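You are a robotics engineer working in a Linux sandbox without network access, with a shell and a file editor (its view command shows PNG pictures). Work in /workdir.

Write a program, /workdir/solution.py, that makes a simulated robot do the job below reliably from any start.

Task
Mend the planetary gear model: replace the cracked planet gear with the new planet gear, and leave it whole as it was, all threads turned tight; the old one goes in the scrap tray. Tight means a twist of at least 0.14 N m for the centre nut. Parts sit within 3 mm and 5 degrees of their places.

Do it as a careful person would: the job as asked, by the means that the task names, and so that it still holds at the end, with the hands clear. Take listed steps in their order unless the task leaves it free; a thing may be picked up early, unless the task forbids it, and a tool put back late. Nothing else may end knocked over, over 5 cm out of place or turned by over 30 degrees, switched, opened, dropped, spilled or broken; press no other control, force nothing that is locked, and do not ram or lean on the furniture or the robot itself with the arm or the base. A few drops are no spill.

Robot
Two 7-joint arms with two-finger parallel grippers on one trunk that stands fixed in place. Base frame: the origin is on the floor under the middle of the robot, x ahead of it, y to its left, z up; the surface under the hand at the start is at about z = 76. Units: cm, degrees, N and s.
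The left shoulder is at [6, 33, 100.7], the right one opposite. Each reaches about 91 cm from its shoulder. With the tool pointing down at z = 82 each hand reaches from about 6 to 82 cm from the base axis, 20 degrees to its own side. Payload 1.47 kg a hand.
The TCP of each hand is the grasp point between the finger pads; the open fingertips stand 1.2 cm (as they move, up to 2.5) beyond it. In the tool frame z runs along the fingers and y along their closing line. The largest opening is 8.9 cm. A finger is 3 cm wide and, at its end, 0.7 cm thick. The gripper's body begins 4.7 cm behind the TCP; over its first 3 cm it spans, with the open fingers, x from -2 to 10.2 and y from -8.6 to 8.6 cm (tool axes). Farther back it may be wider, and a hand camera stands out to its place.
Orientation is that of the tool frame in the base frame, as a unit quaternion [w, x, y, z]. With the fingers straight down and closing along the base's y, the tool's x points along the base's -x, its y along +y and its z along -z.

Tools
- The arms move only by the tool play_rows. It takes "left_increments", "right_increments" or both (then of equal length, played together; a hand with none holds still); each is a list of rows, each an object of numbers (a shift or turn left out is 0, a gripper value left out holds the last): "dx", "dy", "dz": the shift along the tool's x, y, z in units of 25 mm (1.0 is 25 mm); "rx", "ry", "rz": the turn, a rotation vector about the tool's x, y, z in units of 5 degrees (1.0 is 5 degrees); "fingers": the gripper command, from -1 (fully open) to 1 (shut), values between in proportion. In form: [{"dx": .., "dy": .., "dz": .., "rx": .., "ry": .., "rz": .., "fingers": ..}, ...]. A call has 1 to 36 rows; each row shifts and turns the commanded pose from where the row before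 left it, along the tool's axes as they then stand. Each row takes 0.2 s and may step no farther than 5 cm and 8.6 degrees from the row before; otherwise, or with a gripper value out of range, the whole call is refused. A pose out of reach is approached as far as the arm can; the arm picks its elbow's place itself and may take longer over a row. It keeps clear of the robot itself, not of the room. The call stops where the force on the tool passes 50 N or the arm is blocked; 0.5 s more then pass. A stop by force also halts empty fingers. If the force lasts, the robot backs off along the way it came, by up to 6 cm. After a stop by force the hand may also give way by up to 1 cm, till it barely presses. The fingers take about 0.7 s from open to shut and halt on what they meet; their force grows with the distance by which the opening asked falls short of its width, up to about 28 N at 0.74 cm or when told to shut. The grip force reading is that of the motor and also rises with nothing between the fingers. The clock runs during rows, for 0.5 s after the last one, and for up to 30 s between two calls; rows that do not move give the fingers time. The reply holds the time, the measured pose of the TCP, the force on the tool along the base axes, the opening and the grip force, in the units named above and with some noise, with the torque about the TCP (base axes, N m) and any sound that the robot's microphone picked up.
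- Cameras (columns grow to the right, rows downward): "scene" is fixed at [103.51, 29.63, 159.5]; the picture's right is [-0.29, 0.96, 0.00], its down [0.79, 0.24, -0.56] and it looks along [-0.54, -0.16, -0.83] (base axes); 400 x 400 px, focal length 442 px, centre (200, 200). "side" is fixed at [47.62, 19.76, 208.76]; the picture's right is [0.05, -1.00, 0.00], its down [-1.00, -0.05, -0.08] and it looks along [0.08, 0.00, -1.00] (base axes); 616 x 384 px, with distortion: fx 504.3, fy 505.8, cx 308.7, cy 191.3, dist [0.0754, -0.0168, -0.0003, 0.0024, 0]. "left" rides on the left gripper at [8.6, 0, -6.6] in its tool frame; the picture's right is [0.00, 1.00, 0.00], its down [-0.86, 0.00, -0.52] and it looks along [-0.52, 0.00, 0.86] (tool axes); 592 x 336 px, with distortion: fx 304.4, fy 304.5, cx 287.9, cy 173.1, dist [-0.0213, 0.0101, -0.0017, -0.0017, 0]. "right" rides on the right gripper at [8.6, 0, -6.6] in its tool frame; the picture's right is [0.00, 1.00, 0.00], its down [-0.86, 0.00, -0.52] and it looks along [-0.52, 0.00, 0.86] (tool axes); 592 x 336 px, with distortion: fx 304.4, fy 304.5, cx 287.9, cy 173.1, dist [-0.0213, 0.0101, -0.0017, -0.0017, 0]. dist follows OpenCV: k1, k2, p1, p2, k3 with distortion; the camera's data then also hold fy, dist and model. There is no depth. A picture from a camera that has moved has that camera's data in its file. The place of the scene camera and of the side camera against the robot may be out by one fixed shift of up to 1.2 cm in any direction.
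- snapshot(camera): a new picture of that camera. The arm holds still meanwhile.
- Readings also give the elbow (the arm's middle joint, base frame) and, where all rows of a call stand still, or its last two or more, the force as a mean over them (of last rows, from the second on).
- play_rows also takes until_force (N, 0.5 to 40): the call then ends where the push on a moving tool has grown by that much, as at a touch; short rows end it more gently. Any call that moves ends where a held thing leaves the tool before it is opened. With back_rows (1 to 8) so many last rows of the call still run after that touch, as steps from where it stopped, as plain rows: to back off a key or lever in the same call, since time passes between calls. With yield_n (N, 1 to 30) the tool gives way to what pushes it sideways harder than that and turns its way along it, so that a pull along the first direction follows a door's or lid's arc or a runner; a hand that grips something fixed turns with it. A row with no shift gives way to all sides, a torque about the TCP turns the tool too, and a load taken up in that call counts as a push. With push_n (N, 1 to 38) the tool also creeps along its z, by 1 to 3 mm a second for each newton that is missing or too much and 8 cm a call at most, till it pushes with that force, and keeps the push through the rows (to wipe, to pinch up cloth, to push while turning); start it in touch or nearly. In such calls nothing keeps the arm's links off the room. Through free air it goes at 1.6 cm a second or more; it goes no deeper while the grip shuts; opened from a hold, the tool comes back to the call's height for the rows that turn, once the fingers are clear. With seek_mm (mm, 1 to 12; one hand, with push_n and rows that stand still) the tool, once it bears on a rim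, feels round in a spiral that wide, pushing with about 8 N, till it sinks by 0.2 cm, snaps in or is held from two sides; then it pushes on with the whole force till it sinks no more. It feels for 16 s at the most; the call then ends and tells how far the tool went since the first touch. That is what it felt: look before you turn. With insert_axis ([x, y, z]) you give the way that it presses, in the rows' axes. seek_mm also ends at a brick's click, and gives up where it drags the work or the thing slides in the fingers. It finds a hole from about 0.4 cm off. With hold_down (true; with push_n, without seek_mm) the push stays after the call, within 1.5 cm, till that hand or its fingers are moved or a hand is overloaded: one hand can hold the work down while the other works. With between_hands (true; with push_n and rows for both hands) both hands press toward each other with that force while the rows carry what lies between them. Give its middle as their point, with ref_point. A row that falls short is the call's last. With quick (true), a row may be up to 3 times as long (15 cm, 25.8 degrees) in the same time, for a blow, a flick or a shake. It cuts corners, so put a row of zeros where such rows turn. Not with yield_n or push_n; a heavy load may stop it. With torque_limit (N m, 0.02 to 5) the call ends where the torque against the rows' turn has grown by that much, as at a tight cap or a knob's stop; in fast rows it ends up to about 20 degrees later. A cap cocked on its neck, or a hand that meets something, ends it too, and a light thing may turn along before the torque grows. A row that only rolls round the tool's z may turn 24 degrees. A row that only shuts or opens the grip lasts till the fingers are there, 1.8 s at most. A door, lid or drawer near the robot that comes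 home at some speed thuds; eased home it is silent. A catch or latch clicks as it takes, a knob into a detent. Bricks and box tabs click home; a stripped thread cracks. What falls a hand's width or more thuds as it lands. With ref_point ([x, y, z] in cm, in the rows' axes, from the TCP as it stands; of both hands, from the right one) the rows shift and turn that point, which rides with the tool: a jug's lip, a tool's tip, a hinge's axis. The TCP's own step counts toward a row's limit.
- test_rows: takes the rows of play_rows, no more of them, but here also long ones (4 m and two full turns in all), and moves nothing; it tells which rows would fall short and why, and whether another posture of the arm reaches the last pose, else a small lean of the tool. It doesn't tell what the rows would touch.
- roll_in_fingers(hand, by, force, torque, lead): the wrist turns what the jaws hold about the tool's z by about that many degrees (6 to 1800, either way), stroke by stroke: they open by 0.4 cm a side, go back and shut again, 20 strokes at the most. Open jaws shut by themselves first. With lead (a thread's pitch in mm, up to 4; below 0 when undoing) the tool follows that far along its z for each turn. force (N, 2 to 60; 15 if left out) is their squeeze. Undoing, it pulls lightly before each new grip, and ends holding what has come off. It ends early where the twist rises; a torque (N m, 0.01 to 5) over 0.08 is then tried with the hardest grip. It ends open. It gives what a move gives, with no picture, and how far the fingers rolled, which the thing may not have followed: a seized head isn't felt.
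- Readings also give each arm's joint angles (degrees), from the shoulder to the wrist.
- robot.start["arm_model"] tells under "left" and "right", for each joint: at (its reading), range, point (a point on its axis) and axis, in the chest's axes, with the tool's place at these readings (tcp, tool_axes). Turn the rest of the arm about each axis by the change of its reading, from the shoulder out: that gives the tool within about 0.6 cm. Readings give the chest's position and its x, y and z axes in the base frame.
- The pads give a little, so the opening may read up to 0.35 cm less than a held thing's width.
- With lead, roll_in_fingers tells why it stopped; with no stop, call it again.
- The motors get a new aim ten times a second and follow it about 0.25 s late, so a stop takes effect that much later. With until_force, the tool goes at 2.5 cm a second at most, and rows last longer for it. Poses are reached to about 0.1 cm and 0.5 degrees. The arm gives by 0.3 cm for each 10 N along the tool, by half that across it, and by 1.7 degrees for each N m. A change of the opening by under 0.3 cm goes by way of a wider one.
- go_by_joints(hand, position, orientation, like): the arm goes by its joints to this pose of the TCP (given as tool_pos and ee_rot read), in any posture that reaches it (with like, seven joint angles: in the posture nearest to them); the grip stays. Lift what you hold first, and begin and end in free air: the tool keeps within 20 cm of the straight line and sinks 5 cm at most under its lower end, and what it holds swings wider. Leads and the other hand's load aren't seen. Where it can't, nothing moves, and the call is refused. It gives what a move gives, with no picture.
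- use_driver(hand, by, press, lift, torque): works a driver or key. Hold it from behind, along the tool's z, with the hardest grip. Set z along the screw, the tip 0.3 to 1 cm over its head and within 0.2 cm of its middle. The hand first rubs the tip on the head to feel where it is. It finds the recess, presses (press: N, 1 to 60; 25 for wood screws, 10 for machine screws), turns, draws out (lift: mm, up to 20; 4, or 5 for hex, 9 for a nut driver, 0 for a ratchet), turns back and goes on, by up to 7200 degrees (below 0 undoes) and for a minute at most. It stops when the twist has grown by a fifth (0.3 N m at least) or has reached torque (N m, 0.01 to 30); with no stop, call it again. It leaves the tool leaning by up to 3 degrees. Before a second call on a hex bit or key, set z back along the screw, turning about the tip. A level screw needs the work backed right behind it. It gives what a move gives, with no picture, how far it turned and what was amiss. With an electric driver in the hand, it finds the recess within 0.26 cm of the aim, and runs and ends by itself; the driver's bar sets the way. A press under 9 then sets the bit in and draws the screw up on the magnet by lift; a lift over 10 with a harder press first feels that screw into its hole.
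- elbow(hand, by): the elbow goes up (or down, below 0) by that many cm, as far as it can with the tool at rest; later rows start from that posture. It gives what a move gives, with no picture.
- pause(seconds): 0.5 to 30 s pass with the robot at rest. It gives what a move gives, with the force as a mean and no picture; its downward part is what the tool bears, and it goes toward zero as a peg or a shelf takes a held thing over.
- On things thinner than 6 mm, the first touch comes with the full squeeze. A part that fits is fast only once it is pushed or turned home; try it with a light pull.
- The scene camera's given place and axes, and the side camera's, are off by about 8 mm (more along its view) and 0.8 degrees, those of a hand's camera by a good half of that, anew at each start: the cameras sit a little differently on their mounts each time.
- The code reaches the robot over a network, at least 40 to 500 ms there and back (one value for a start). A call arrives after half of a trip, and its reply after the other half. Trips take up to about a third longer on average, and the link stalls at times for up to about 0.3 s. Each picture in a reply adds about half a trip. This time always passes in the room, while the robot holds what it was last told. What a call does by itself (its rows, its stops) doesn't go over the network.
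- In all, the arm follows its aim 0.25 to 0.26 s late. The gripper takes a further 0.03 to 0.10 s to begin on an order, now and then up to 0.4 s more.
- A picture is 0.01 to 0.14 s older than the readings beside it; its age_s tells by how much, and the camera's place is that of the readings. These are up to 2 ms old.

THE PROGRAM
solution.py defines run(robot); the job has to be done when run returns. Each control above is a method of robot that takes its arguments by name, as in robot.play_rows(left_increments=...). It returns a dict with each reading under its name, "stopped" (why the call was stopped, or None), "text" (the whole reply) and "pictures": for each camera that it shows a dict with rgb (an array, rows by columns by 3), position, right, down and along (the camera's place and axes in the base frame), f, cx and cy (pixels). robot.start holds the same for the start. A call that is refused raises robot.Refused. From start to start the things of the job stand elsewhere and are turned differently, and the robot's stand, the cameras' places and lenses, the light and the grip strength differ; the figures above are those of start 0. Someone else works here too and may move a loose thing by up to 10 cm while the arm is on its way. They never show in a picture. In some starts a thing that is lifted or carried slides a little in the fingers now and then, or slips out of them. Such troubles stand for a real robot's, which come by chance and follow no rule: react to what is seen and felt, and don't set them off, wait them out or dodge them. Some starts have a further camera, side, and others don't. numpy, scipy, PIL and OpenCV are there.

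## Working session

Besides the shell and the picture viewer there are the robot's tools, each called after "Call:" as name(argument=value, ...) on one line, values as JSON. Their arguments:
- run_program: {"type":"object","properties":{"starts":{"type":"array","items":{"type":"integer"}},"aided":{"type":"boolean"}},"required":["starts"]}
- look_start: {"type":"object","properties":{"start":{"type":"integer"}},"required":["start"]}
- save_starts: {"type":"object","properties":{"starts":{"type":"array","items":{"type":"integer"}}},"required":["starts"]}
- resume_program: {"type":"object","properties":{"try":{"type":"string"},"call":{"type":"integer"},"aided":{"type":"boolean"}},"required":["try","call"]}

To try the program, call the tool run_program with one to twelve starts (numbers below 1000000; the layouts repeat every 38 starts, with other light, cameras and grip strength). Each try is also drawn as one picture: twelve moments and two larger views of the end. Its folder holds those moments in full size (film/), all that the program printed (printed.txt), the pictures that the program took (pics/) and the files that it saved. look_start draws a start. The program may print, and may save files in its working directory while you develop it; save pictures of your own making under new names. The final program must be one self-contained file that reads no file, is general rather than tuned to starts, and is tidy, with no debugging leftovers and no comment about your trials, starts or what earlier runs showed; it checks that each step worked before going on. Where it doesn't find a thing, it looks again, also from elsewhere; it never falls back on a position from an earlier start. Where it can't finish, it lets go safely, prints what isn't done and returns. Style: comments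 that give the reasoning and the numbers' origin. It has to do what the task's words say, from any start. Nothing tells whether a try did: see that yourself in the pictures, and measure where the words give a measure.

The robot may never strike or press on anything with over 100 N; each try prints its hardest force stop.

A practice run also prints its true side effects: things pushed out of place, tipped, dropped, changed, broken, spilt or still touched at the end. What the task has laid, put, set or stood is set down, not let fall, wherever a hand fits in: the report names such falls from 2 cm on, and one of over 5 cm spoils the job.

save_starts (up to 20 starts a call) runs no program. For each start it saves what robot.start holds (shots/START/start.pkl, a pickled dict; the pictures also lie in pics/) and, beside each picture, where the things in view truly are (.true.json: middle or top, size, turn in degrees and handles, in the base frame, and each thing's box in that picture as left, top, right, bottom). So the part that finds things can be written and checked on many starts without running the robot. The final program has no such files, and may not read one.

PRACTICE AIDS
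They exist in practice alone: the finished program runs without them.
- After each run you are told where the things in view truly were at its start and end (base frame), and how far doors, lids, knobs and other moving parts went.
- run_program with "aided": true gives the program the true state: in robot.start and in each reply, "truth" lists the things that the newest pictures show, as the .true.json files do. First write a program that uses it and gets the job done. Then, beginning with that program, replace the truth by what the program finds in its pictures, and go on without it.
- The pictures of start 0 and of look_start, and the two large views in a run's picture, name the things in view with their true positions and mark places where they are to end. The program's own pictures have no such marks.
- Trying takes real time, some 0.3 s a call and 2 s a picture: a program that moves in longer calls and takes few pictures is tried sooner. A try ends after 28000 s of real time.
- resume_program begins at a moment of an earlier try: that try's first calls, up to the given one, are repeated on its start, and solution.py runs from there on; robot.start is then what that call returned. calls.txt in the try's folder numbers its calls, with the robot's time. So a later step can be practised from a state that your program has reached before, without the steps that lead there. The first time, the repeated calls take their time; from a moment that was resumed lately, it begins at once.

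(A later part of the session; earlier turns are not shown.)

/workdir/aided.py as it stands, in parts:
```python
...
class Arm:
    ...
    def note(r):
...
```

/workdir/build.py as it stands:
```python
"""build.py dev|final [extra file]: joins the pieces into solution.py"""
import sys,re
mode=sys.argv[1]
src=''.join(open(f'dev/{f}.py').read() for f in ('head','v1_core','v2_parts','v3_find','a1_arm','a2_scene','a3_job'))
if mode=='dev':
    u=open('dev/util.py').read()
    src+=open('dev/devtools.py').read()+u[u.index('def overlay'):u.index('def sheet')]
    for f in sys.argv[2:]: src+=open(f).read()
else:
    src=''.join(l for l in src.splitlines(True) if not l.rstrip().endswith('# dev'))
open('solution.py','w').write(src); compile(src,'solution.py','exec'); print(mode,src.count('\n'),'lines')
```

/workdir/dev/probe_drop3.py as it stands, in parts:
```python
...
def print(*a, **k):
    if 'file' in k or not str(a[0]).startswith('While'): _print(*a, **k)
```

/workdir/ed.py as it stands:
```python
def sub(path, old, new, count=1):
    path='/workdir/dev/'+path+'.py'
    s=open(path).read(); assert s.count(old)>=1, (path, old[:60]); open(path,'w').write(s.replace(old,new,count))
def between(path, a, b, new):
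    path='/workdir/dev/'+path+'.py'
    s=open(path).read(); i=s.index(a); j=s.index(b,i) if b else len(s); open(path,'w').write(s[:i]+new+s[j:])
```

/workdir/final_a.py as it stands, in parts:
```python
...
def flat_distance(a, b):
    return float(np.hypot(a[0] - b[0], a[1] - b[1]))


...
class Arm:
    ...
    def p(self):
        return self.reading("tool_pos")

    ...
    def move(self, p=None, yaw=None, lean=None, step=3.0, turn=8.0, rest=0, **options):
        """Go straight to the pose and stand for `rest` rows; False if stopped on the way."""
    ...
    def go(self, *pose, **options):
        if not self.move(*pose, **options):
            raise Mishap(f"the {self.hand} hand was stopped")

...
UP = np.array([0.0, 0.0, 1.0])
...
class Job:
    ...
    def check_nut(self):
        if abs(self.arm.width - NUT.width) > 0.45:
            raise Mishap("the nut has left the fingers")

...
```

View /tmp/m2.png

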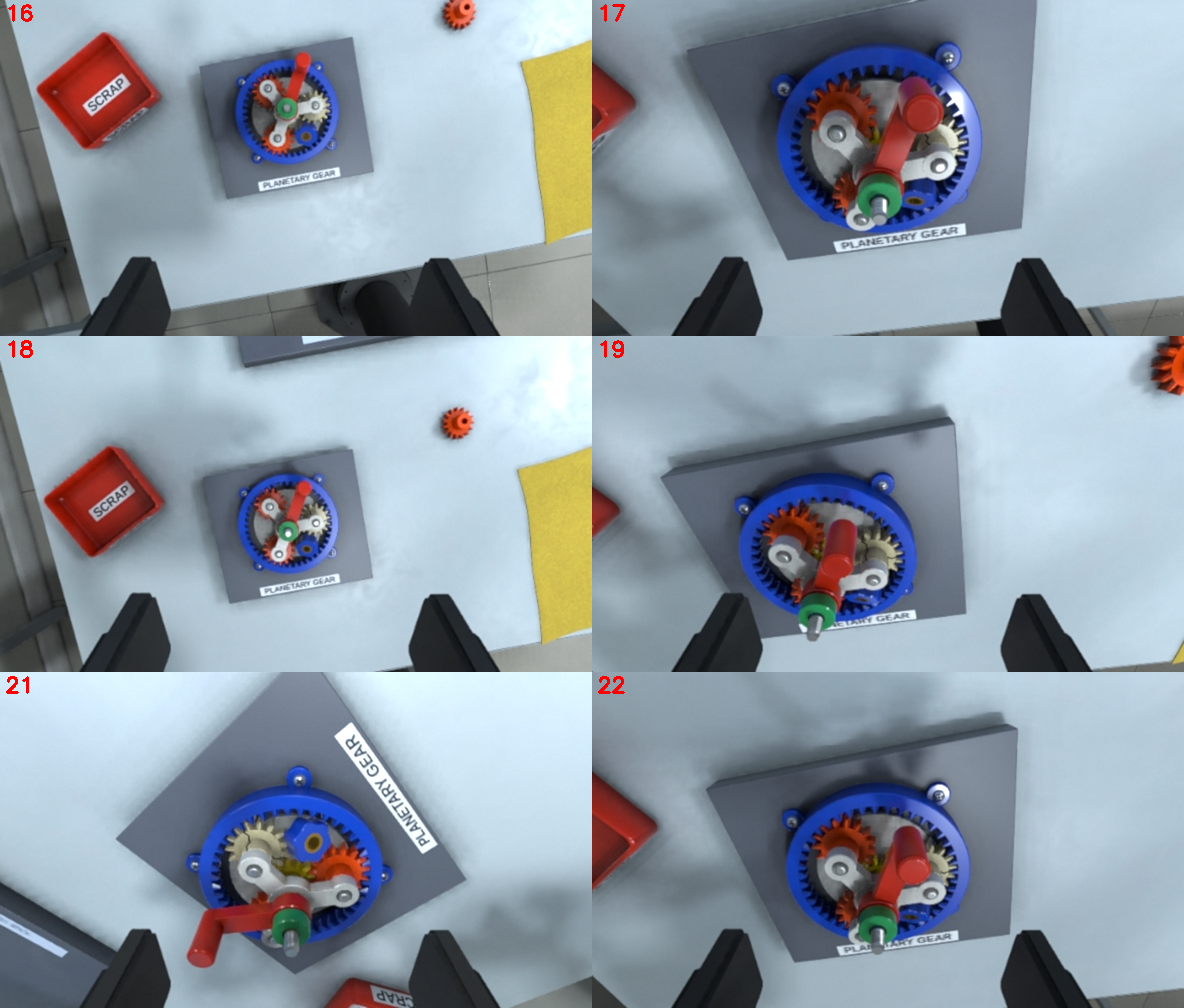

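```bash
cd /workdir && sed 's/  */ /g; s/\[ /[/g; s/ \]/]/g' runs/040_start209/log.txt | awk '/===== taking the centre/{f=1} /===== taking the crank/{f=0} f' | grep -E "turned|pull|grip|grasp|STOP|settled" | cut -c1-140; awk '{d=$2-p; p=$2; if(NR>39 && NR<156) printf "%d:%.1f ", $1, d}' runs/042_start307/calls.txt; cat > solution.py <<'E'
def run(robot):
    t=robot.start["text"]
    print("\n".join(l[:200] for l in t.split("\n") if not l.startswith(("right","chest"))))
    r=robot.snapshot(camera="left")
    print([x for x in r.get("truth",[]) if "nut" in x["name"]])
E
```

```text
 settled 5 [-0.01 0.02 -0.02]
grip [66.81 25.99 87.63] 30 [-0. 0.] w 2.6 2.61 F [-0.2 -0.7 0.4]
 turned 30 70 w 2.61 F [-7.4 1. 8.8] M -0.02 dp [-0.01 0.01 0.]
 turned 70 333 w 2.61 F [-5.4 0. 7.3] M 0.0 dp [0.02 0.01 0.07]
 settled 5 [-0. 0.02 -0.02]
 turned 33 333 w 2.61 F [-4.2 0.1 7.2] M -0.01 dp [0.03 -0.02 0.07]
 settled 1 [0.01 -0.01 -0.03]
 turned 33 333 w 2.6 F [-3. -0.2 7.] M 0.02 dp [0.04 -0.02 0.11]
 settled 5 [-0.06 0.02 -0.02]
 turned 33 333 w 2.6 F [-3.1 0.1 6.8] M -0.04 dp [-0.08 0.04 0.1]
 settled 5 [-0.02 -0.02 0.07]
 turned 33 333 w 2.59 F [-7.3 0.3 8.3] M 0.0 dp [-0.02 0.05 0.1]
 pull False
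 settled 5 [0.04 0.05 0.03]
 turned 33 333 w 2.59 F [-1.8 0.2 6.7] M 0.0 dp [0.06 -0.01 0.15]
 pull False
 settled 5 [0.04 -0.02 0.02]
 turned 33 333 w 2.58 F [-3.9 1.4 6.8] M -0.05 dp [-0.02 0.04 0.12]
 pull False
 settled 5 [-0. 0.01 -0.01]
 turned 33 333 w 2.64 F [-3. -0.6 6.2] M -0.01 dp [0.05 0. 0.03]
 pull True
 grasp [0. -0.01 2.7] share 0.93 tilt 0.5 off axis [0.11 0.02 -0.81]
40:5.2 41:1.5 42:1.3 43:2.1 44:1.3 45:1.3 46:1.2 47:1.4 48:1.3 49:1.2 50:1.3 51:1.2 52:2.9 53:1.2 54:1.3 55:3.3 56:1.3 57:1.2 58:3.9 59:1.2 60:1.2 61:1.3 62:1.2 63:1.3 64:1.2 65:1.4 66:1.4 67:1.3 68:3.7 69:1.2 70:1.8 71:3.7 72:1.2 73:1.3 74:1.3 75:1.4 76:1.3 77:3.7 78:1.2 79:1.3 80:3.7 81:1.2 82:1.2 83:1.3 84:1.3 85:3.7 86:1.3 87:1.2 88:3.7 89:1.4 90:1.2 91:1.3 92:1.2 93:1.2 94:1.3 95:1.2 96:1.4 97:1.3 98:3.7 99:1.3 100:1.3 101:1.1 102:1.2 103:3.8 104:1.3 105:1.3 106:1.2 107:1.3 108:1.2 109:1.4 110:1.2 111:1.5 112:1.4 113:3.6 114:1.3 115:1.6 116:1.0 117:1.3 118:3.7 119:1.2 120:1.4 121:1.2 122:1.4 123:1.3 124:3.6 125:1.2 126:1.6 127:1.0 128:1.3 129:3.7 130:1.2 131:1.3 132:1.2 133:1.3 134:1.3 135:1.3 136:1.2 137:1.3 138:1.2 139:3.8 140:1.3 141:1.8 142:1.2 143:1.6 144:3.7 145:1.3 146:1.2 147:1.3 148:1.3 149:1.2 150:1.4 151:1.3 152:1.5 153:1.4 154:1.4 155:1.2 
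```

Call:
resume_program(try="042_start307", call=141, aided=true)

```text
start 307: the program ran to its end; ended at 268 s after 1 calls; force stops 0; side effects: planet nut is still touched; planet nut does not stay where it was left; picture: runs/043_start307/film.png
truly, at the start (base frame, cm): planet carrier middle [66.8, 21.0, 80.3], turned -90.0 degrees; sun gear middle [66.8, 21.0, 81.3], turned -90.0 degrees; planet gear middle [75.8, -3.7, 77.2], turned -51.0 degrees; planet gear middle [69.7, 22.7, 80.0], turned -42.0 degrees; planet gear middle [63.9, 22.7, 80.1], turned 174.0 degrees; three-armed spider middle [66.8, 20.2, 81.7], turned -90.0 degrees; sun crank middle [68.8, 19.8, 84.2], turned -30.0 degrees; crank collar middle [66.8, 21.0, 84.3], turned -90.0 degrees; centre nut middle [66.8, 21.0, 85.6], turned -90.0 degrees; cracked planet gear middle [66.8, 17.6, 80.0], turned 102.0 degrees; scrap tray top [74.0, 44.5, 76.4], turned -64.0 degrees; planetary gear board middle [66.0, 21.0, 81.0], turned -90.0 degrees; dust cloth middle [56.2, -25.1, 76.1]; scrap tray middle [74.0, 44.5, 77.5], turned -64.0 degrees
truly, at the end (base frame, cm): planet carrier middle [66.9, 21.0, 80.3], turned -90.0 degrees; sun gear middle [66.9, 21.0, 81.3], turned -90.0 degrees; planet gear middle [75.8, -3.7, 77.2], turned -51.0 degrees; planet gear middle [69.8, 22.7, 80.0], turned -42.0 degrees; planet gear middle [64.0, 22.7, 80.1], turned 174.0 degrees; three-armed spider middle [66.9, 20.2, 81.7], turned -90.0 degrees; sun crank middle [69.0, 19.8, 84.2], turned -30.0 degrees; crank collar middle [66.9, 21.0, 84.3], turned -90.0 degrees; centre nut middle [67.0, 20.8, 86.8], turned 148.0 degrees; cracked planet gear middle [66.9, 17.7, 80.0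], turned 102.0 degrees; scrap tray top [74.0, 44.5, 76.4], turned -64.0 degrees; planetary gear board middle [66.1, 21.0, 81.0], turned -90.0 degrees; scrap tray middle [74.0, 44.5, 77.5], turned -64.0 degrees; dust cloth middle [56.2, -25.1, 76.1]; cam model middle [103.8, 3.0, 91.0], turned -90.0 degrees
truly, parts that move: cam crank turns from 0 (shut) to 360 (open) degrees: -0 at the start, -0 to -0 on the way, -0 at the end; cam follower slides from -40 (shut) to 12 (open) mm: -0.6 at the start, -0.6 to -0.6 on the way, -0.6 at the end
time_s: 266.9
left_tool_pos: [66.93, 20.85, 88.77]
left_ee_rot: [0.0, 0.271, 0.963, -0.002]
left_force: [0.4, -1.1, 2.7]
left_moment: [-0.02, 0.0, 0.0]
left_grip_width: 2.6
left_grip_force: 27.9
left_joint angles: [30.2, 36.0, -25.6, 83.4, 16.6, 64.3, 150.2]
left_elbow: [25.1, 24.65, 121.78]
left joints allow a turn about the tool's z of: [350.0, -30.0]
stopped in row 5 (left hand): the force on the tool changed by as much as was asked; the commanded pose now lies on the row's line, as far along as the tool got
[{'name': 'centre nut', 'centre': [67.0, 20.8, 86.8], 'size': [2.9, 2.6, 1.4], 'yaw': 148.0, 'tilt': 0, 'foot_top_z': [86.1, 87.5]}]
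```

```bash
cd /workdir && cat > /tmp/e.py <<'E'
import sys; sys.path.insert(0,'/workdir')
from ed import *
between('a3_job','''        arm, low = self.arm, self.arm.aim
        free = arm.move(low + 0.5''','''    def check_nut''','''        arm, low, before = self.arm, self.arm.aim, self.arm.p[2]
        # Coming off the post's end takes a side load away, which also stops the hand, but higher up.
        free = arm.move(low + 0.5 * UP, step=0.1, until_force=3) or arm.p[2] - before > 0.25
        note("   pull", free, "stopped", bool(arm.reply["stopped"]), "gain", round(arm.p[2] - before, 2), "over aim", round(arm.p[2] - low[2], 2), "side", round(flat_distance(arm.p, low), 2))  # dev
        self.check_nut()
        arm.go(low)
        return free

''')
E
python /tmp/e.py && python build.py dev
```

```text
dev 2149 lines
```

Call:
run_program(starts=[307,304,305,312,313,314,315,316,317,318,319,320])

```text
start 307: the program ran to its end; ended at 1339 s after 719 calls; force stops 0; side effects: none; picture: runs/044_start307/film.png
truly, at the start (base frame, cm): planet carrier middle [66.8, 21.0, 80.3], turned -90.0 degrees; sun gear middle [66.8, 21.0, 81.3], turned -90.0 degrees; planet gear middle [75.8, -3.7, 77.2], turned -51.0 degrees; planet gear middle [69.7, 22.7, 80.0], turned -42.0 degrees; planet gear middle [63.9, 22.7, 80.1], turned 174.0 degrees; three-armed spider middle [66.8, 20.2, 81.7], turned -90.0 degrees; sun crank middle [68.8, 19.8, 84.2], turned -30.0 degrees; crank collar middle [66.8, 21.0, 84.3], turned -90.0 degrees; centre nut middle [66.8, 21.0, 85.6], turned -90.0 degrees; cracked planet gear middle [66.8, 17.6, 80.0], turned 102.0 degrees; scrap tray top [74.0, 44.5, 76.4], turned -64.0 degrees; planetary gear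 board middle [66.0, 21.0, 81.0], turned -90.0 degrees; dust cloth middle [56.2, -25.1, 76.1]; scrap tray middle [74.0, 44.5, 77.5], turned -64.0 degrees
truly, at the end (base frame, cm): planet carrier middle [66.8, 21.0, 80.3], turned -91.0 degrees; sun gear middle [66.8, 21.0, 81.3], turned -92.0 degrees; planet gear middle [66.7, 17.6, 80.0], turned -138.0 degrees; planet gear middle [69.8, 22.6, 80.0], turned -43.0 degrees; planet gear middle [63.9, 22.8, 80.1], turned 174.0 degrees; three-armed spider middle [66.8, 20.1, 81.7], turned -91.0 degrees; sun crank middle [68.8, 19.7, 84.2], turned -32.0 degrees; centre nut middle [66.8, 21.0, 85.6], turned -91.0 degrees; cracked planet gear middle [74.0, 44.6, 77.5], turned 103.0 degrees; scrap tray top [74.0, 44.5, 76.4], turned -64.0 degrees; scrap tray middle [74.0, 44.5, 77.5], turned -64.0 degrees; planetary gear board middle [66.0, 21.0, 81.0], turned -91.0 degrees; dust cloth middle [56.2, -25.1, 76.1]
truly, parts that move: cam crank turns from 0 (shut) to 360 (open) degrees: -0 at the start, -0 to -0 on the way, -0 at the end; cam follower slides from -40 (shut) to 12 (open) mm: -0.6 at the start, -0.6 to -0.6 on the way, -0.6 at the end
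While putting the new planet gear on: the new planet gear needs another grip; trying again.
While putting the sun crank on: the part has left the fingers; trying again.
While screwing the nut on: the fingers missed the centre nut; trying again.
The gear model is mended.

start 304: the program ran to its end; ended at 1137 s after 664 calls; force stops 0; side effects: none; picture: runs/044_start304/film.png
truly, at the start (base frame, cm): planet carrier middle [61.8, 16.0, 80.3], turned -90.0 degrees; sun gear middle [61.8, 16.0, 81.3], turned -90.0 degrees; planet gear middle [60.1, -5.0, 77.2], turned 108.0 degrees; planet gear middle [64.7, 17.7, 80.0], turned -42.0 degrees; planet gear middle [58.9, 17.7, 80.1], turned 174.0 degrees; three-armed spider middle [61.8, 15.2, 81.7], turned -90.0 degrees; sun crank middle [63.8, 14.8, 84.2], turned -30.0 degrees; crank collar middle [61.8, 16.0, 84.3], turned -90.0 degrees; centre nut middle [61.8, 16.0, 85.6], turned -90.0 degrees; cracked planet gear middle [61.8, 12.6, 80.0], turned 102.0 degrees; scrap tray top [75.2, 37.6, 76.4], turned -65.0 degrees; planetary gear board middle [61.0, 16.0, 81.0], turned -90.0 degrees; dust cloth middle [51.2, -30.1, 76.1]
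truly, at the end (base frame, cm): planet carrier middle [61.8, 16.0, 80.3], turned -91.0 degrees; sun gear middle [61.8, 16.0, 81.3], turned -91.0 degrees; planet gear middle [61.8, 12.6, 80.0], turned 54.0 degrees; planet gear middle [64.8, 17.6, 80.0], turned -42.0 degrees; planet gear middle [58.9, 17.7, 80.1], turned 173.0 degrees; three-armed spider middle [61.8, 15.1, 81.7], turned -91.0 degrees; sun crank middle [63.9, 14.8, 84.2], turned -31.0 degrees; crank collar middle [61.8, 16.0, 84.3], turned -88.0 degrees; centre nut middle [61.8, 16.0, 85.6], turned -148.0 degrees; cracked planet gear middle [75.2, 37.7, 77.5], turned 103.0 degrees; scrap tray top [75.2, 37.6, 76.4], turned -65.0 degrees; scrap tray middle [75.2, 37.6, 77.5], turned -65.0 degrees; planetary gear board middle [61.0, 16.0, 81.0], turned -90.0 degrees; dust cloth middle [51.2, -30.1, 76.1]
truly, parts that move: cam crank turns from 0 (shut) to 360 (open) degrees: -0 at the start, -0 to -0 on the way, -0 at the end; cam follower slides from -40 (shut) to 12 (open) mm: -0.6 at the start, -0.6 to -0.6 on the way, -0.6 at the end
The gear model is mended.

start 305: the program ran to its end; ended at 1068 s after 655 calls; force stops 0; side effects: none; picture: runs/044_start305/film.png
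truly, at the start (base frame, cm): planet carrier middle [71.8, 16.0, 80.3], turned -90.0 degrees; sun gear middle [71.8, 16.0, 81.3], turned -90.0 degrees; planet gear middle [70.8, -12.3, 77.2], turned 156.0 degrees; planet gear middle [74.7, 17.7, 80.0], turned -42.0 degrees; planet gear middle [68.9, 17.7, 80.1], turned 174.0 degrees; three-armed spider middle [71.8, 15.1, 81.7], turned -90.0 degrees; sun crank middle [73.8, 14.8, 84.2], turned -30.0 degrees; crank collar middle [71.8, 16.0, 84.3], turned -90.0 degrees; centre nut middle [71.8, 16.0, 85.6], turned -90.0 degrees; cracked planet gear middle [71.8, 12.6, 80.0], turned 102.0 degrees; scrap tray top [74.6, 37.0, 76.4], turned -90.0 degrees; dust cloth middle [61.2, -30.2, 76.1]
truly, at the end (base frame, cm): planet carrier middle [71.8, 15.9, 80.3], turned -91.0 degrees; sun gear middle [71.8, 15.9, 81.3], turned -91.0 degrees; planet gear middle [71.7, 12.5, 80.0], turned 79.0 degrees; planet gear middle [74.7, 17.6, 80.0], turned -42.0 degrees; planet gear middle [68.9, 17.6, 80.1], turned 174.0 degrees; three-armed spider middle [71.8, 15.1, 81.7], turned -91.0 degrees; sun crank middle [73.8, 14.7, 84.2], turned -31.0 degrees; crank collar middle [71.8, 15.9, 84.3], turned -76.0 degrees; centre nut middle [71.8, 15.9, 85.6], turned -90.0 degrees; cracked planet gear middle [74.9, 37.0, 77.5], turned 104.0 degrees; scrap tray top [74.6, 37.0, 76.4], turned -90.0 degrees; scrap tray middle [74.6, 37.0, 77.5], turned -90.0 degrees; planetary gear board middle [71.0, 15.9, 81.0], turned -90.0 degrees; dust cloth middle [61.2, -30.2, 76.1]
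truly, parts that move: cam crank turns from 0 (shut) to 360 (open) degrees: -0 at the start, -0 to -0 on the way, -0 at the end
While putting the new planet gear on: the new planet gear needs another grip; trying again.
The gear model is mended.

start 312: the program ran to its end; ended at 997 s after 657 calls; force stops 0; side effects: none; picture: runs/044_start312/film.png
truly, at the start (base frame, cm): planet carrier middle [61.8, 16.0, 80.3], turned -90.0 degrees; sun gear middle [61.8, 16.0, 81.3], turned -90.0 degrees; planet gear middle [61.3, -1.6, 77.2], turned 6.0 degrees; planet gear middle [64.7, 17.7, 80.0], turned -42.0 degrees; planet gear middle [58.9, 17.7, 80.1], turned 174.0 degrees; three-armed spider middle [61.8, 15.1, 81.7], turned -90.0 degrees; sun crank middle [63.8, 14.8, 84.2], turned -30.0 degrees; crank collar middle [61.8, 16.0, 84.3], turned -90.0 degrees; centre nut middle [61.8, 16.0, 85.6], turned -90.0 degrees; cracked planet gear middle [61.8, 12.6, 80.0], turned 102.0 degrees; scrap tray top [73.7, 36.9, 76.4], turned -78.0 degrees; planetary gear board middle [61.0, 16.0, 81.0], turned -90.0 degrees; dust cloth middle [51.2, -30.2, 76.1]
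truly, at the end (base frame, cm): planet carrier middle [61.8, 16.0, 80.3], turned -90.0 degrees; sun gear middle [61.8, 16.0, 81.3], turned -91.0 degrees; planet gear middle [61.8, 12.6, 80.0], turned -66.0 degrees; planet gear middle [64.7, 17.7, 80.0], turned -42.0 degrees; planet gear middle [58.9, 17.7, 80.1], turned 174.0 degrees; three-armed spider middle [61.8, 15.2, 81.7], turned -90.0 degrees; sun crank middle [63.8, 14.8, 84.2], turned -31.0 degrees; crank collar middle [61.8, 16.0, 84.3], turned -87.0 degrees; centre nut middle [61.8, 16.0, 85.6], turned -149.0 degrees; cracked planet gear middle [73.9, 37.2, 77.5], turned 103.0 degrees; scrap tray top [73.7, 36.9, 76.4], turned -78.0 degrees; scrap tray middle [73.7, 36.9, 77.5], turned -78.0 degrees; planetary gear board middle [61.0, 16.0, 81.0], turned -90.0 degrees; dust cloth middle [51.2, -30.2, 76.1]
While putting the spider on: the spider has slid in the fingers; trying again.
The gear model is mended.

start 313: the program ran to its end; ended at 1204 s after 752 calls; force stops 0; side effects: none; picture: runs/044_start313/film.png
truly, at the start (base frame, cm): planet carrier middle [66.8, 16.0, 80.3], turned -90.0 degrees; sun gear middle [66.8, 16.0, 81.3], turned -90.0 degrees; planet gear middle [60.3, -9.9, 77.2], turned -10.0 degrees; planet gear middle [69.7, 17.7, 80.0], turned -42.0 degrees; planet gear middle [63.9, 17.7, 80.1], turned 174.0 degrees; three-armed spider middle [66.8, 15.2, 81.7], turned -90.0 degrees; sun crank middle [68.8, 14.8, 84.2], turned -30.0 degrees; crank collar middle [66.8, 16.0, 84.3], turned -90.0 degrees; centre nut middle [66.8, 16.0, 85.6], turned -90.0 degrees; cracked planet gear middle [66.8, 12.6, 80.0], turned 102.0 degrees; scrap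 tray top [65.6, 35.6, 76.4], turned -67.0 degrees; planetary gear board middle [66.0, 16.0, 81.0], turned -90.0 degrees; scrap tray middle [65.6, 35.6, 77.5], turned -67.0 degrees
truly, at the end (base frame, cm): planet carrier middle [66.8, 16.1, 80.3], turned -91.0 degrees; sun gear middle [66.9, 16.0, 81.3], turned -92.0 degrees; planet gear middle [66.8, 12.7, 80.0], turned -67.0 degrees; planet gear middle [69.8, 17.7, 80.0], turned -44.0 degrees; planet gear middle [63.9, 17.8, 80.1], turned 173.0 degrees; three-armed spider middle [66.8, 15.2, 81.7], turned -91.0 degrees; sun crank middle [68.9, 14.8, 84.2], turned -32.0 degrees; crank collar middle [66.9, 16.0, 84.3], turned -88.0 degrees; centre nut middle [66.9, 16.0, 85.6], turned 92.0 degrees; cracked planet gear middle [65.6, 35.7, 77.5], turned 104.0 degrees; scrap tray top [65.6, 35.6, 76.4], turned -67.0 degrees; scrap tray middle [65.6, 35.6, 77.5], turned -67.0 degrees; planetary gear board middle [66.1, 16.1, 81.0], turned -91.0 degrees; dust cloth middle [56.2, -30.1, 76.1]
While screwing the nut on: the nut's thread does not catch; trying again.
While screwing the nut on: the centre nut binds on its shaft; trying again.
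The gear model is mended.

start 314: the program ran to its end; ended at 1026 s after 617 calls; force stops 0; side effects: none; picture: runs/044_start314/film.png
truly, at the start (base frame, cm): planet carrier middle [56.8, 16.0, 80.3], turned -90.0 degrees; sun gear middle [56.8, 16.0, 81.3], turned -90.0 degrees; planet gear middle [64.9, -10.3, 77.2], turned 138.0 degrees; planet gear middle [59.7, 17.7, 80.0], turned -42.0 degrees; planet gear middle [53.9, 17.7, 80.1], turned 174.0 degrees; three-armed spider middle [56.8, 15.1, 81.7], turned -90.0 degrees; sun crank middle [58.8, 14.8, 84.2], turned -30.0 degrees; crank collar middle [56.8, 16.0, 84.3], turned -90.0 degrees; centre nut middle [56.8, 16.0, 85.6], turned -90.0 degrees; cracked planet gear middle [56.8, 12.6, 80.0], turned 102.0 degrees; scrap tray top [73.1, 34.4, 76.4], turned -86.0 degrees; dust cloth middle [46.2, -30.2, 76.1]; planetary gear board middle [56.0, 16.0, 81.0], turned -90.0 degrees
truly, at the end (base frame, cm): planet carrier middle [56.9, 16.0, 80.3], turned -90.0 degrees; sun gear middle [56.9, 16.0, 81.3], turned -90.0 degrees; planet gear middle [56.9, 12.7, 80.0], turned 78.0 degrees; planet gear middle [59.8, 17.7, 80.0], turned -43.0 degrees; planet gear middle [53.9, 17.7, 80.1], turned 174.0 degrees; three-armed spider middle [56.9, 15.1, 81.7], turned -90.0 degrees; sun crank middle [58.9, 14.8, 84.2], turned -30.0 degrees; crank collar middle [56.9, 16.0, 84.3], turned -97.0 degrees; centre nut middle [56.9, 16.0, 85.6], turned -152.0 degrees; cracked planet gear middle [73.3, 34.5, 77.5], turned 103.0 degrees; scrap tray top [73.1, 34.4, 76.4], turned -86.0 degrees; scrap tray middle [73.1, 34.4, 77.5], turned -86.0 degrees; planetary gear board middle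 [56.1, 16.0, 81.0], turned -90.0 degrees; dust cloth middle [46.2, -30.2, 76.1]
truly, parts that move: cam crank turns from 0 (shut) to 360 (open) degrees: -0 at the start, -0 to -0 on the way, -0 at the end; cam follower slides from -40 (shut) to 12 (open) mm: -0.6 at the start, -0.6 to -0.6 on the way, -0.6 at the end
The gear model is mended.

start 315: the program ran to its end; ended at 955 s after 644 calls; force stops 0; side effects: none; picture: runs/044_start315/film.png
truly, at the start (base frame, cm): planet carrier middle [56.8, 16.0, 80.3], turned -90.0 degrees; sun gear middle [56.8, 16.0, 81.3], turned -90.0 degrees; planet gear middle [59.6, 0.2, 77.2], turned 79.0 degrees; planet gear middle [59.7, 17.7, 80.0], turned -42.0 degrees; planet gear middle [53.9, 17.7, 80.1], turned 174.0 degrees; three-armed spider middle [56.8, 15.1, 81.7], turned -90.0 degrees; sun crank middle [58.8, 14.8, 84.2], turned -30.0 degrees; crank collar middle [56.8, 16.0, 84.3], turned -90.0 degrees; centre nut middle [56.8, 16.0, 85.6], turned -90.0 degrees; cracked planet gear middle [56.8, 12.6, 80.0], turned 102.0 degrees; scrap tray top [63.4, 37.3, 76.4], turned -72.0 degrees; planetary gear board middle [56.0, 16.0, 81.0], turned -90.0 degrees; dust cloth middle [46.2, -30.2, 76.1]
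truly, at the end (base frame, cm): planet carrier middle [56.9, 16.0, 80.3], turned -89.0 degrees; sun gear middle [57.0, 16.0, 81.3], turned -91.0 degrees; planet gear middle [57.0, 12.6, 80.0], turned 6.0 degrees; planet gear middle [59.9, 17.7, 80.0], turned -42.0 degrees; planet gear middle [54.0, 17.7, 80.1], turned 175.0 degrees; three-armed spider middle [56.9, 15.2, 81.7], turned -89.0 degrees; sun crank middle [59.0, 14.8, 84.2], turned -31.0 degrees; crank collar middle [56.9, 16.0, 84.3], turned -87.0 degrees; centre nut middle [57.0, 16.0, 85.6], turned -146.0 degrees; cracked planet gear middle [63.6, 37.3, 77.5], turned 102.0 degrees; scrap tray top [63.4, 37.3, 76.4], turned -72.0 degrees; scrap tray middle [63.4, 37.3, 77.5], turned -72.0 degrees; planetary gear board middle [56.2, 16.0, 81.0], turned -90.0 degrees; dust cloth middle [46.2, -30.2, 76.1]
The gear model is mended.

start 316: the program ran to its end; ended at 1154 s after 708 calls; force stops 0; side effects: none; picture: runs/044_start316/film.png
truly, at the start (base frame, cm): planet carrier middle [56.8, 16.0, 80.3], turned -90.0 degrees; sun gear middle [56.8, 16.0, 81.3], turned -90.0 degrees; planet gear middle [51.9, -5.8, 77.2], turned 113.0 degrees; planet gear middle [59.7, 17.7, 80.0], turned -42.0 degrees; planet gear middle [53.9, 17.7, 80.1], turned 174.0 degrees; three-armed spider middle [56.8, 15.1, 81.7], turned -90.0 degrees; sun crank middle [58.8, 14.8, 84.2], turned -30.0 degrees; crank collar middle [56.8, 16.0, 84.3], turned -90.0 degrees; centre nut middle [56.8, 16.0, 85.6], turned -90.0 degrees; cracked planet gear middle [56.8, 12.6, 80.0], turned 102.0 degrees; scrap tray top [55.8, 36.3, 76.4], turned -96.0 degrees; scrap tray middle [55.8, 36.3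, 77.5], turned -96.0 degrees; planetary gear board middle [56.0, 16.0, 81.0], turned -90.0 degrees; dust cloth middle [46.2, -30.2, 76.1]
truly, at the end (base frame, cm): planet carrier middle [56.8, 16.0, 80.3], turned -91.0 degrees; sun gear middle [56.8, 16.0, 81.3], turned -91.0 degrees; planet gear middle [56.8, 12.6, 80.0], turned -42.0 degrees; planet gear middle [59.7, 17.6, 80.0], turned -42.0 degrees; planet gear middle [53.9, 17.7, 80.1], turned 174.0 degrees; three-armed spider middle [56.8, 15.1, 81.7], turned -91.0 degrees; sun crank middle [58.8, 14.8, 84.2], turned -31.0 degrees; crank collar middle [56.8, 16.0, 84.3], turned -89.0 degrees; centre nut middle [56.8, 16.0, 85.6], turned 31.0 degrees; cracked planet gear middle [56.1, 36.5, 77.5], turned 98.0 degrees; scrap tray top [55.8, 36.3, 76.4], turned -96.0 degrees; scrap tray middle [55.8, 36.3, 77.5], turned -96.0 degrees; planetary gear board middle [56.0, 16.0, 81.0], turned -90.0 degrees; dust cloth middle [46.2, -30.2, 76.1]
While putting the new planet gear on: the fingers missed the new planet gear; trying again.
While putting the new planet gear on: the part has left the fingers; trying again.
While screwing the nut on: the centre nut has slid in the fingers; trying again.
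The gear model is mended.

start 317: the program ran to its end; ended at 940 s after 615 calls; force stops 0; side effects: none; picture: runs/044_start317/film.png
truly, at the start (base frame, cm): planet carrier middle [71.8, 16.0, 80.3], turned -90.0 degrees; sun gear middle [71.8, 16.0, 81.3], turned -90.0 degrees; planet gear middle [69.1, -0.6, 77.2], turned -55.0 degrees; planet gear middle [74.7, 17.7, 80.0], turned -42.0 degrees; planet gear middle [68.9, 17.7, 80.1], turned 174.0 degrees; three-armed spider middle [71.8, 15.1, 81.7], turned -90.0 degrees; sun crank middle [73.8, 14.8, 84.2], turned -30.0 degrees; crank collar middle [71.8, 16.0, 84.3], turned -90.0 degrees; centre nut middle [71.8, 16.0, 85.6], turned -90.0 degrees; cracked planet gear middle [71.8, 12.6, 80.0], turned 102.0 degrees; scrap tray top [71.3, 35.5, 76.4], turned -104.0 degrees
truly, at the end (base frame, cm): planet carrier middle [71.8, 16.0, 80.3], turned -90.0 degrees; sun gear middle [71.8, 16.0, 81.3], turned -91.0 degrees; planet gear middle [71.7, 12.7, 80.0], turned -113.0 degrees; planet gear middle [74.7, 17.7, 80.0], turned -42.0 degrees; planet gear middle [68.8, 17.7, 80.1], turned 174.0 degrees; three-armed spider middle [71.8, 15.2, 81.7], turned -90.0 degrees; sun crank middle [73.8, 14.8, 84.2], turned -31.0 degrees; crank collar middle [71.8, 16.0, 84.3], turned -89.0 degrees; centre nut middle [71.8, 16.0, 85.6], turned -140.0 degrees; cracked planet gear middle [71.4, 35.4, 77.5], turned 103.0 degrees; scrap tray top [71.3, 35.5, 76.4], turned -104.0 degrees; scrap tray middle [71.3, 35.5, 77.5], turned -104.0 degrees; planetary gear board middle [71.0, 16.0, 81.0], turned -90.0 degrees; dust cloth middle [61.2, -30.2, 76.1]
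While screwing the nut on: the fingers missed the centre nut; trying again.
The gear model is mended.

start 318: the program ran to its end; ended at 1043 s after 632 calls; force stops 0; side effects: none; picture: runs/044_start318/film.png
truly, at the start (base frame, cm): planet carrier middle [56.8, 21.0, 80.3], turned -90.0 degrees; sun gear middle [56.8, 21.0, 81.3], turned -90.0 degrees; planet gear middle [62.6, -2.1, 77.2], turned -135.0 degrees; planet gear middle [59.7, 22.7, 80.0], turned -42.0 degrees; planet gear middle [53.9, 22.7, 80.1], turned 174.0 degrees; three-armed spider middle [56.8, 20.1, 81.7], turned -90.0 degrees; sun crank middle [58.8, 19.8, 84.2], turned -30.0 degrees; crank collar middle [56.8, 21.0, 84.3], turned -90.0 degrees; centre nut middle [56.8, 21.0, 85.6], turned -90.0 degrees; cracked planet gear middle [56.8, 17.6, 80.0], turned 102.0 degrees; scrap tray top [64.7, 40.1, 76.4], turned -76.0 degrees; planetary gear board middle [56.0, 21.0, 81.0], turned -90.0 degrees
truly, at the end (base frame, cm): planet carrier middle [56.9, 20.9, 80.3], turned -90.0 degrees; sun gear middle [57.0, 20.9, 81.3], turned -91.0 degrees; planet gear middle [56.9, 17.6, 80.0], turned 149.0 degrees; planet gear middle [59.9, 22.6, 80.0], turned -43.0 degrees; planet gear middle [54.0, 22.7, 80.1], turned 174.0 degrees; three-armed spider middle [56.9, 20.1, 81.7], turned -91.0 degrees; sun crank middle [59.0, 19.7, 84.2], turned -31.0 degrees; crank collar middle [56.9, 20.9, 84.3], turned -93.0 degrees; centre nut middle [56.9, 20.9, 85.6], turned -83.0 degrees; cracked planet gear middle [64.8, 39.9, 77.5], turned 104.0 degrees; scrap tray top [64.7, 40.1, 76.4], turned -76.0 degrees; scrap tray middle [64.7, 40.1, 77.5], turned -76.0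 degrees; planetary gear board middle [56.1, 20.9, 81.0], turned -91.0 degrees; dust cloth middle [46.2, -25.2, 76.1]
truly, parts that move: cam follower slides from -40 (shut) to 12 (open) mm: -0.6 at the start, -0.6 to -0.6 on the way, -0.6 at the end; cam crank turns from 0 (shut) to 360 (open) degrees: -0 at the start, -0 to -0 on the way, -0 at the end
While taking the crank collar off: the part has left the fingers; trying again.
The gear model is mended.

start 319: the program ran to its end; ended at 1103 s after 731 calls; force stops 0; side effects: none; picture: runs/044_start319/film.png
truly, at the start (base frame, cm): planet carrier middle [61.8, 16.0, 80.3], turned -90.0 degrees; sun gear middle [61.8, 16.0, 81.3], turned -90.0 degrees; planet gear middle [63.5, -2.9, 77.2], turned -4.0 degrees; planet gear middle [64.7, 17.7, 80.0], turned -42.0 degrees; planet gear middle [58.9, 17.7, 80.1], turned 174.0 degrees; three-armed spider middle [61.8, 15.1, 81.7], turned -90.0 degrees; sun crank middle [63.8, 14.8, 84.2], turned -30.0 degrees; crank collar middle [61.8, 16.0, 84.3], turned -90.0 degrees; centre nut middle [61.8, 16.0, 85.6], turned -90.0 degrees; cracked planet gear middle [61.8, 12.6, 80.0], turned 102.0 degrees; scrap tray top [66.3, 37.2, 76.4], turned -56.0 degrees; planetary gear board middle [61.0, 16.0, 81.0], turned -90.0 degrees; dust cloth middle [51.2, -30.2, 76.1]; scrap tray middle [66.3, 37.2, 77.5], turned -56.0 degrees
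truly, at the end (base frame, cm): planet carrier middle [61.8, 16.0, 80.3], turned -89.0 degrees; sun gear middle [61.9, 16.0, 81.3], turned -87.0 degrees; planet gear middle [61.9, 12.6, 80.0], turned -67.0 degrees; planet gear middle [64.8, 17.7, 80.0], turned -42.0 degrees; planet gear middle [58.9, 17.7, 80.1], turned 174.0 degrees; three-armed spider middle [61.9, 15.1, 81.7], turned -89.0 degrees; sun crank middle [64.0, 14.9, 84.2], turned -27.0 degrees; crank collar middle [61.8, 16.0, 84.3], turned -87.0 degrees; centre nut middle [61.8, 16.0, 85.6], turned -26.0 degrees; cracked planet gear middle [66.3, 37.3, 77.5], turned 103.0 degrees; scrap tray top [66.3, 37.2, 76.4], turned -56.0 degrees; scrap tray middle [66.3, 37.2, 77.5], turned -56.0 degrees; planetary gear board middle [61.0, 16.0, 81.0], turned -90.0 degrees; dust cloth middle [51.2, -30.2, 76.1]
truly, parts that move: cam crank turns from 0 (shut) to 360 (open) degrees: -0 at the start, -0 to -0 on the way, -0 at the end; cam follower slides from -40 (shut) to 12 (open) mm: -0.6 at the start, -0.6 to -0.6 on the way, -0.6 at the end
While putting the spider on: the spider has slid in the fingers; trying again.
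While screwing the nut on: the centre nut has slid in the fingers; trying again.
The gear model is mended.

start 320: the program ran to its end; ended at 1328 s after 726 calls; force stops 0; side effects: none; picture: runs/044_start320/film.png
truly, at the start (base frame, cm): planet carrier middle [56.8, 26.0, 80.3], turned -90.0 degrees; sun gear middle [56.8, 26.0, 81.3], turned -90.0 degrees; planet gear middle [56.9, 9.2, 77.2], turned -175.0 degrees; planet gear middle [59.7, 27.7, 80.0], turned -42.0 degrees; planet gear middle [53.9, 27.7, 80.1], turned 174.0 degrees; three-armed spider middle [56.8, 25.1, 81.7], turned -90.0 degrees; sun crank middle [58.8, 24.8, 84.2], turned -30.0 degrees; crank collar middle [56.8, 26.0, 84.3], turned -90.0 degrees; centre nut middle [56.8, 26.0, 85.6], turned -90.0 degrees; cracked planet gear middle [56.8, 22.6, 80.0], turned 102.0 degrees; scrap tray top [57.2, 49.5, 76.4], turned -63.0 degrees; scrap tray middle [57.2, 49.5, 77.5], turned -63.0 degrees; dust cloth middle [46.2, -20.2, 76.1]; planetary gear board middle [56.0, 26.0, 81.0], turned -90.0 degrees
truly, at the end (base frame, cm): planet carrier middle [56.8, 26.0, 80.3], turned -90.0 degrees; sun gear middle [56.8, 26.0, 81.3], turned -89.0 degrees; planet gear middle [56.8, 22.7, 80.0], turned 102.0 degrees; planet gear middle [59.8, 27.7, 80.0], turned -43.0 degrees; planet gear middle [53.9, 27.7, 80.1], turned 174.0 degrees; three-armed spider middle [56.8, 25.2, 81.7], turned -90.0 degrees; sun crank middle [58.9, 24.9, 84.2], turned -29.0 degrees; crank collar middle [56.8, 26.0, 84.3], turned -84.0 degrees; centre nut middle [56.8, 26.0, 85.6], turned -149.0 degrees; cracked planet gear middle [57.3, 49.5, 77.5], turned 101.0 degrees; scrap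 tray top [57.2, 49.5, 76.4], turned -63.0 degrees; scrap tray middle [57.2, 49.5, 77.5], turned -63.0 degrees; planetary gear board middle [56.0, 26.0, 81.0], turned -90.0 degrees; dust cloth middle [46.2, -20.2, 76.1]; finished geneva sample middle [55.5, -58.0, 79.8], turned -90.0 degrees
While putting the sun crank on: the fingers missed the sun crank; trying again.
While putting the crank collar on: the crank collar has slid in the fingers; trying again.
The gear model is mended.
```

```bash
cd /workdir && ls && ls runs | tail -15 && grep pull runs/044*/log.txt | cut -c1-200
```

```text
aided.py
an.sh
body.py
build.py
cl.sh
crank.sh
dev
dev_bak1
dev_bak2
dev_bak3
dev_bak4
dev_bak5
dev_bak6
dev_bak7
ed.py
final_a.py
lg.sh
lib.py
looks.py
mont.py
pics
probe_head.py
runs
shots
sm.sh
sol_019_dev.py
solution.py
start0
summ.py
summ.txt
summ2.py
042_start310
042_start311
043_start307
044_start304
044_start305
044_start307
044_start312
044_start313
044_start314
044_start315
044_start316
044_start317
044_start318
044_start319
044_start320
runs/044_start304/log.txt:   pull False stopped True gain 0.0 over aim -0.03 side 0.12
runs/044_start304/log.txt:   pull False stopped True gain 0.01 over aim 0.01 side 0.02
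runs/044_start304/log.txt:   pull False stopped True gain 0.01 over aim -0.03 side 0.01
runs/044_start304/log.txt:   pull True stopped False gain 0.42 over aim 0.54 side 0.02
runs/044_start304/log.txt:   pull False stopped True gain -0.01 over aim 0.28 side 0.07
runs/044_start305/log.txt:   pull False stopped True gain 0.0 over aim 0.02 side 0.06
runs/044_start305/log.txt:   pull False stopped True gain 0.0 over aim -0.05 side 0.1
runs/044_start305/log.txt:   pull False stopped True gain 0.0 over aim -0.04 side 0.08
runs/044_start305/log.txt:   pull True stopped False gain 0.59 over aim 0.63 side 0.12
runs/044_start305/log.txt:   pull False stopped True gain 0.0 over aim 0.27 side 0.08
runs/044_start307/log.txt:   pull False stopped True gain 0.0 over aim 0.1 side 0.08
runs/044_start307/log.txt:   pull False stopped True gain 0.0 over aim 0.02 side 0.07
runs/044_start307/log.txt:   pull False stopped True gain 0.0 over aim -0.01 side 0.04
runs/044_start307/log.txt:   pull True stopped False gain 0.62 over aim 0.59 side 0.06
runs/044_start307/log.txt:   pull False stopped True gain 0.0 over aim -0.01 side 0.03
runs/044_start312/log.txt:   pull False stopped True gain 0.0 over aim 0.07 side 0.04
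runs/044_start312/log.txt:   pull False stopped True gain 0.0 over aim -0.01 side 0.04
runs/044_start312/log.txt:   pull False stopped True gain 0.0 over aim 0.01 side 0.1
runs/044_start312/log.txt:   pull True stopped False gain 0.48 over aim 0.5 side 0.05
runs/044_start312/log.txt:   pull False stopped True gain 0.0 over aim -0.01 side 0.1
runs/044_start313/log.txt:   pull False stopped True gain -0.02 over aim -0.02 side 0.09
runs/044_start313/log.txt:   pull False stopped True gain 0.0 over aim 0.03 side 0.08
runs/044_start313/log.txt:   pull False stopped True gain 0.0 over aim -0.08 side 0.09
runs/044_start313/log.txt:   pull True stopped False gain 0.45 over aim 0.47 side 0.05
runs/044_start313/log.txt:   pull True stopped False gain 0.0 over aim 0.28 side 0.08
runs/044_start313/log.txt:   pull True stopped False gain 0.0 over aim 0.46 side 0.07
runs/044_start313/log.txt:   pull True stopped False gain 0.0 over aim 0.65 side 0.06
runs/044_start313/log.txt:   pull False stopped True gain 0.0 over aim -0.02 side 0.03
runs/044_start313/log.txt:   pull True stopped False gain 0.5 over aim 0.5 side 0.07
runs/044_start313/log.txt:   pull False stopped True gain 0.0 over aim 0.26 side 0.06
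runs/044_start314/log.txt:   pull False stopped True gain 0.0 over aim 0.01 side 0.07
runs/044_start314/log.txt:   pull False stopped True gain 0.0 over aim -0.08 side 0.02
runs/044_start314/log.txt:   pull False stopped True gain 0.0 over aim 0.02 side 0.02
runs/044_start314/log.txt:   pull True stopped False gain 0.49 over aim 0.47 side 0.1
runs/044_start314/log.txt:   pull False stopped True gain -0.01 over aim 0.16 side 0.09
runs/044_start315/log.txt:   pull False stopped True gain 0.01 over aim 0.01 side 0.02
runs/044_start315/log.txt:   pull False stopped True gain -0.04 over aim 0.0 side 0.08
runs/044_start315/log.txt:   pull False stopped True gain 0.02 over aim 0.01 side 0.08
runs/044_start315/log.txt:   pull True stopped False gain 0.56 over aim 0.56 side 0.09
runs/044_start315/log.txt:   pull False stopped True gain 0.0 over aim 0.0 side 0.08
runs/044_start316/log.txt:   pull False stopped True gain 0.0 over aim 0.03 side 0.04
runs/044_start316/log.txt:   pull False stopped True gain 0.0 over aim 0.02 side 0.02
runs/044_start316/log.txt:   pull False stopped True gain 0.0 over aim -0.05 side 0.03
runs/044_start316/log.txt:   pull True stopped False gain 0.49 over aim 0.5 side 0.02
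runs/044_start316/log.txt:   pull False stopped True gain 0.0 over aim -0.01 side 0.07
runs/044_start317/log.txt:   pull False stopped True gain 0.0 over aim -0.02 side 0.03
runs/044_start317/log.txt:   pull False stopped True gain 0.0 over aim -0.03 side 0.05
runs/044_start317/log.txt:   pull False stopped True gain 0.0 over aim -0.02 side 0.03
runs/044_start317/log.txt:   pull True stopped False gain 0.49 over aim 0.52 side 0.07
runs/044_start317/log.txt:   pull False stopped True gain 0.0 over aim 0.34 side 0.03
runs/044_start318/log.txt:   pull False stopped True gain 0.0 over aim 0.05 side 0.03
runs/044_start318/log.txt:   pull False stopped True gain 0.02 over aim -0.01 side 0.04
runs/044_start318/log.txt:   pull False stopped True gain 0.01 over aim -0.03 side 0.04
runs/044_start318/log.txt:   pull True stopped False gain 0.48 over aim 0.54 side 0.01
runs/044_start318/log.txt:   pull False stopped True gain 0.0 over aim -0.01 side 0.09
runs/044_start319/log.txt:   pull False stopped True gain 0.0 over aim 0.02 side 0.02
runs/044_start319/log.txt:   pull False stopped True gain -0.01 over aim 0.05 side 0.25
runs/044_start319/log.txt:   pull False stopped True gain 0.0 over aim 0.07 side 0.12
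runs/044_start319/log.txt:   pull True stopped True gain 0.33 over aim 0.26 side 0.14
runs/044_start319/log.txt:   pull False stopped True gain 0.0 over aim -0.01 side 0.01
runs/044_start320/log.txt:   pull False stopped True gain 0.01 over aim 0.03 side 0.06
runs/044_start320/log.txt:   pull False stopped True gain -0.02 over aim -0.04 side 0.17
runs/044_start320/log.txt:   pull False stopped True gain -0.02 over aim 0.0 side 0.12
runs/044_start320/log.txt:   pull True stopped False gain 0.58 over aim 0.56 side 0.04
runs/044_start320/log.txt:   pull False stopped True gain 0.0 over aim -0.01 side 0.08
```

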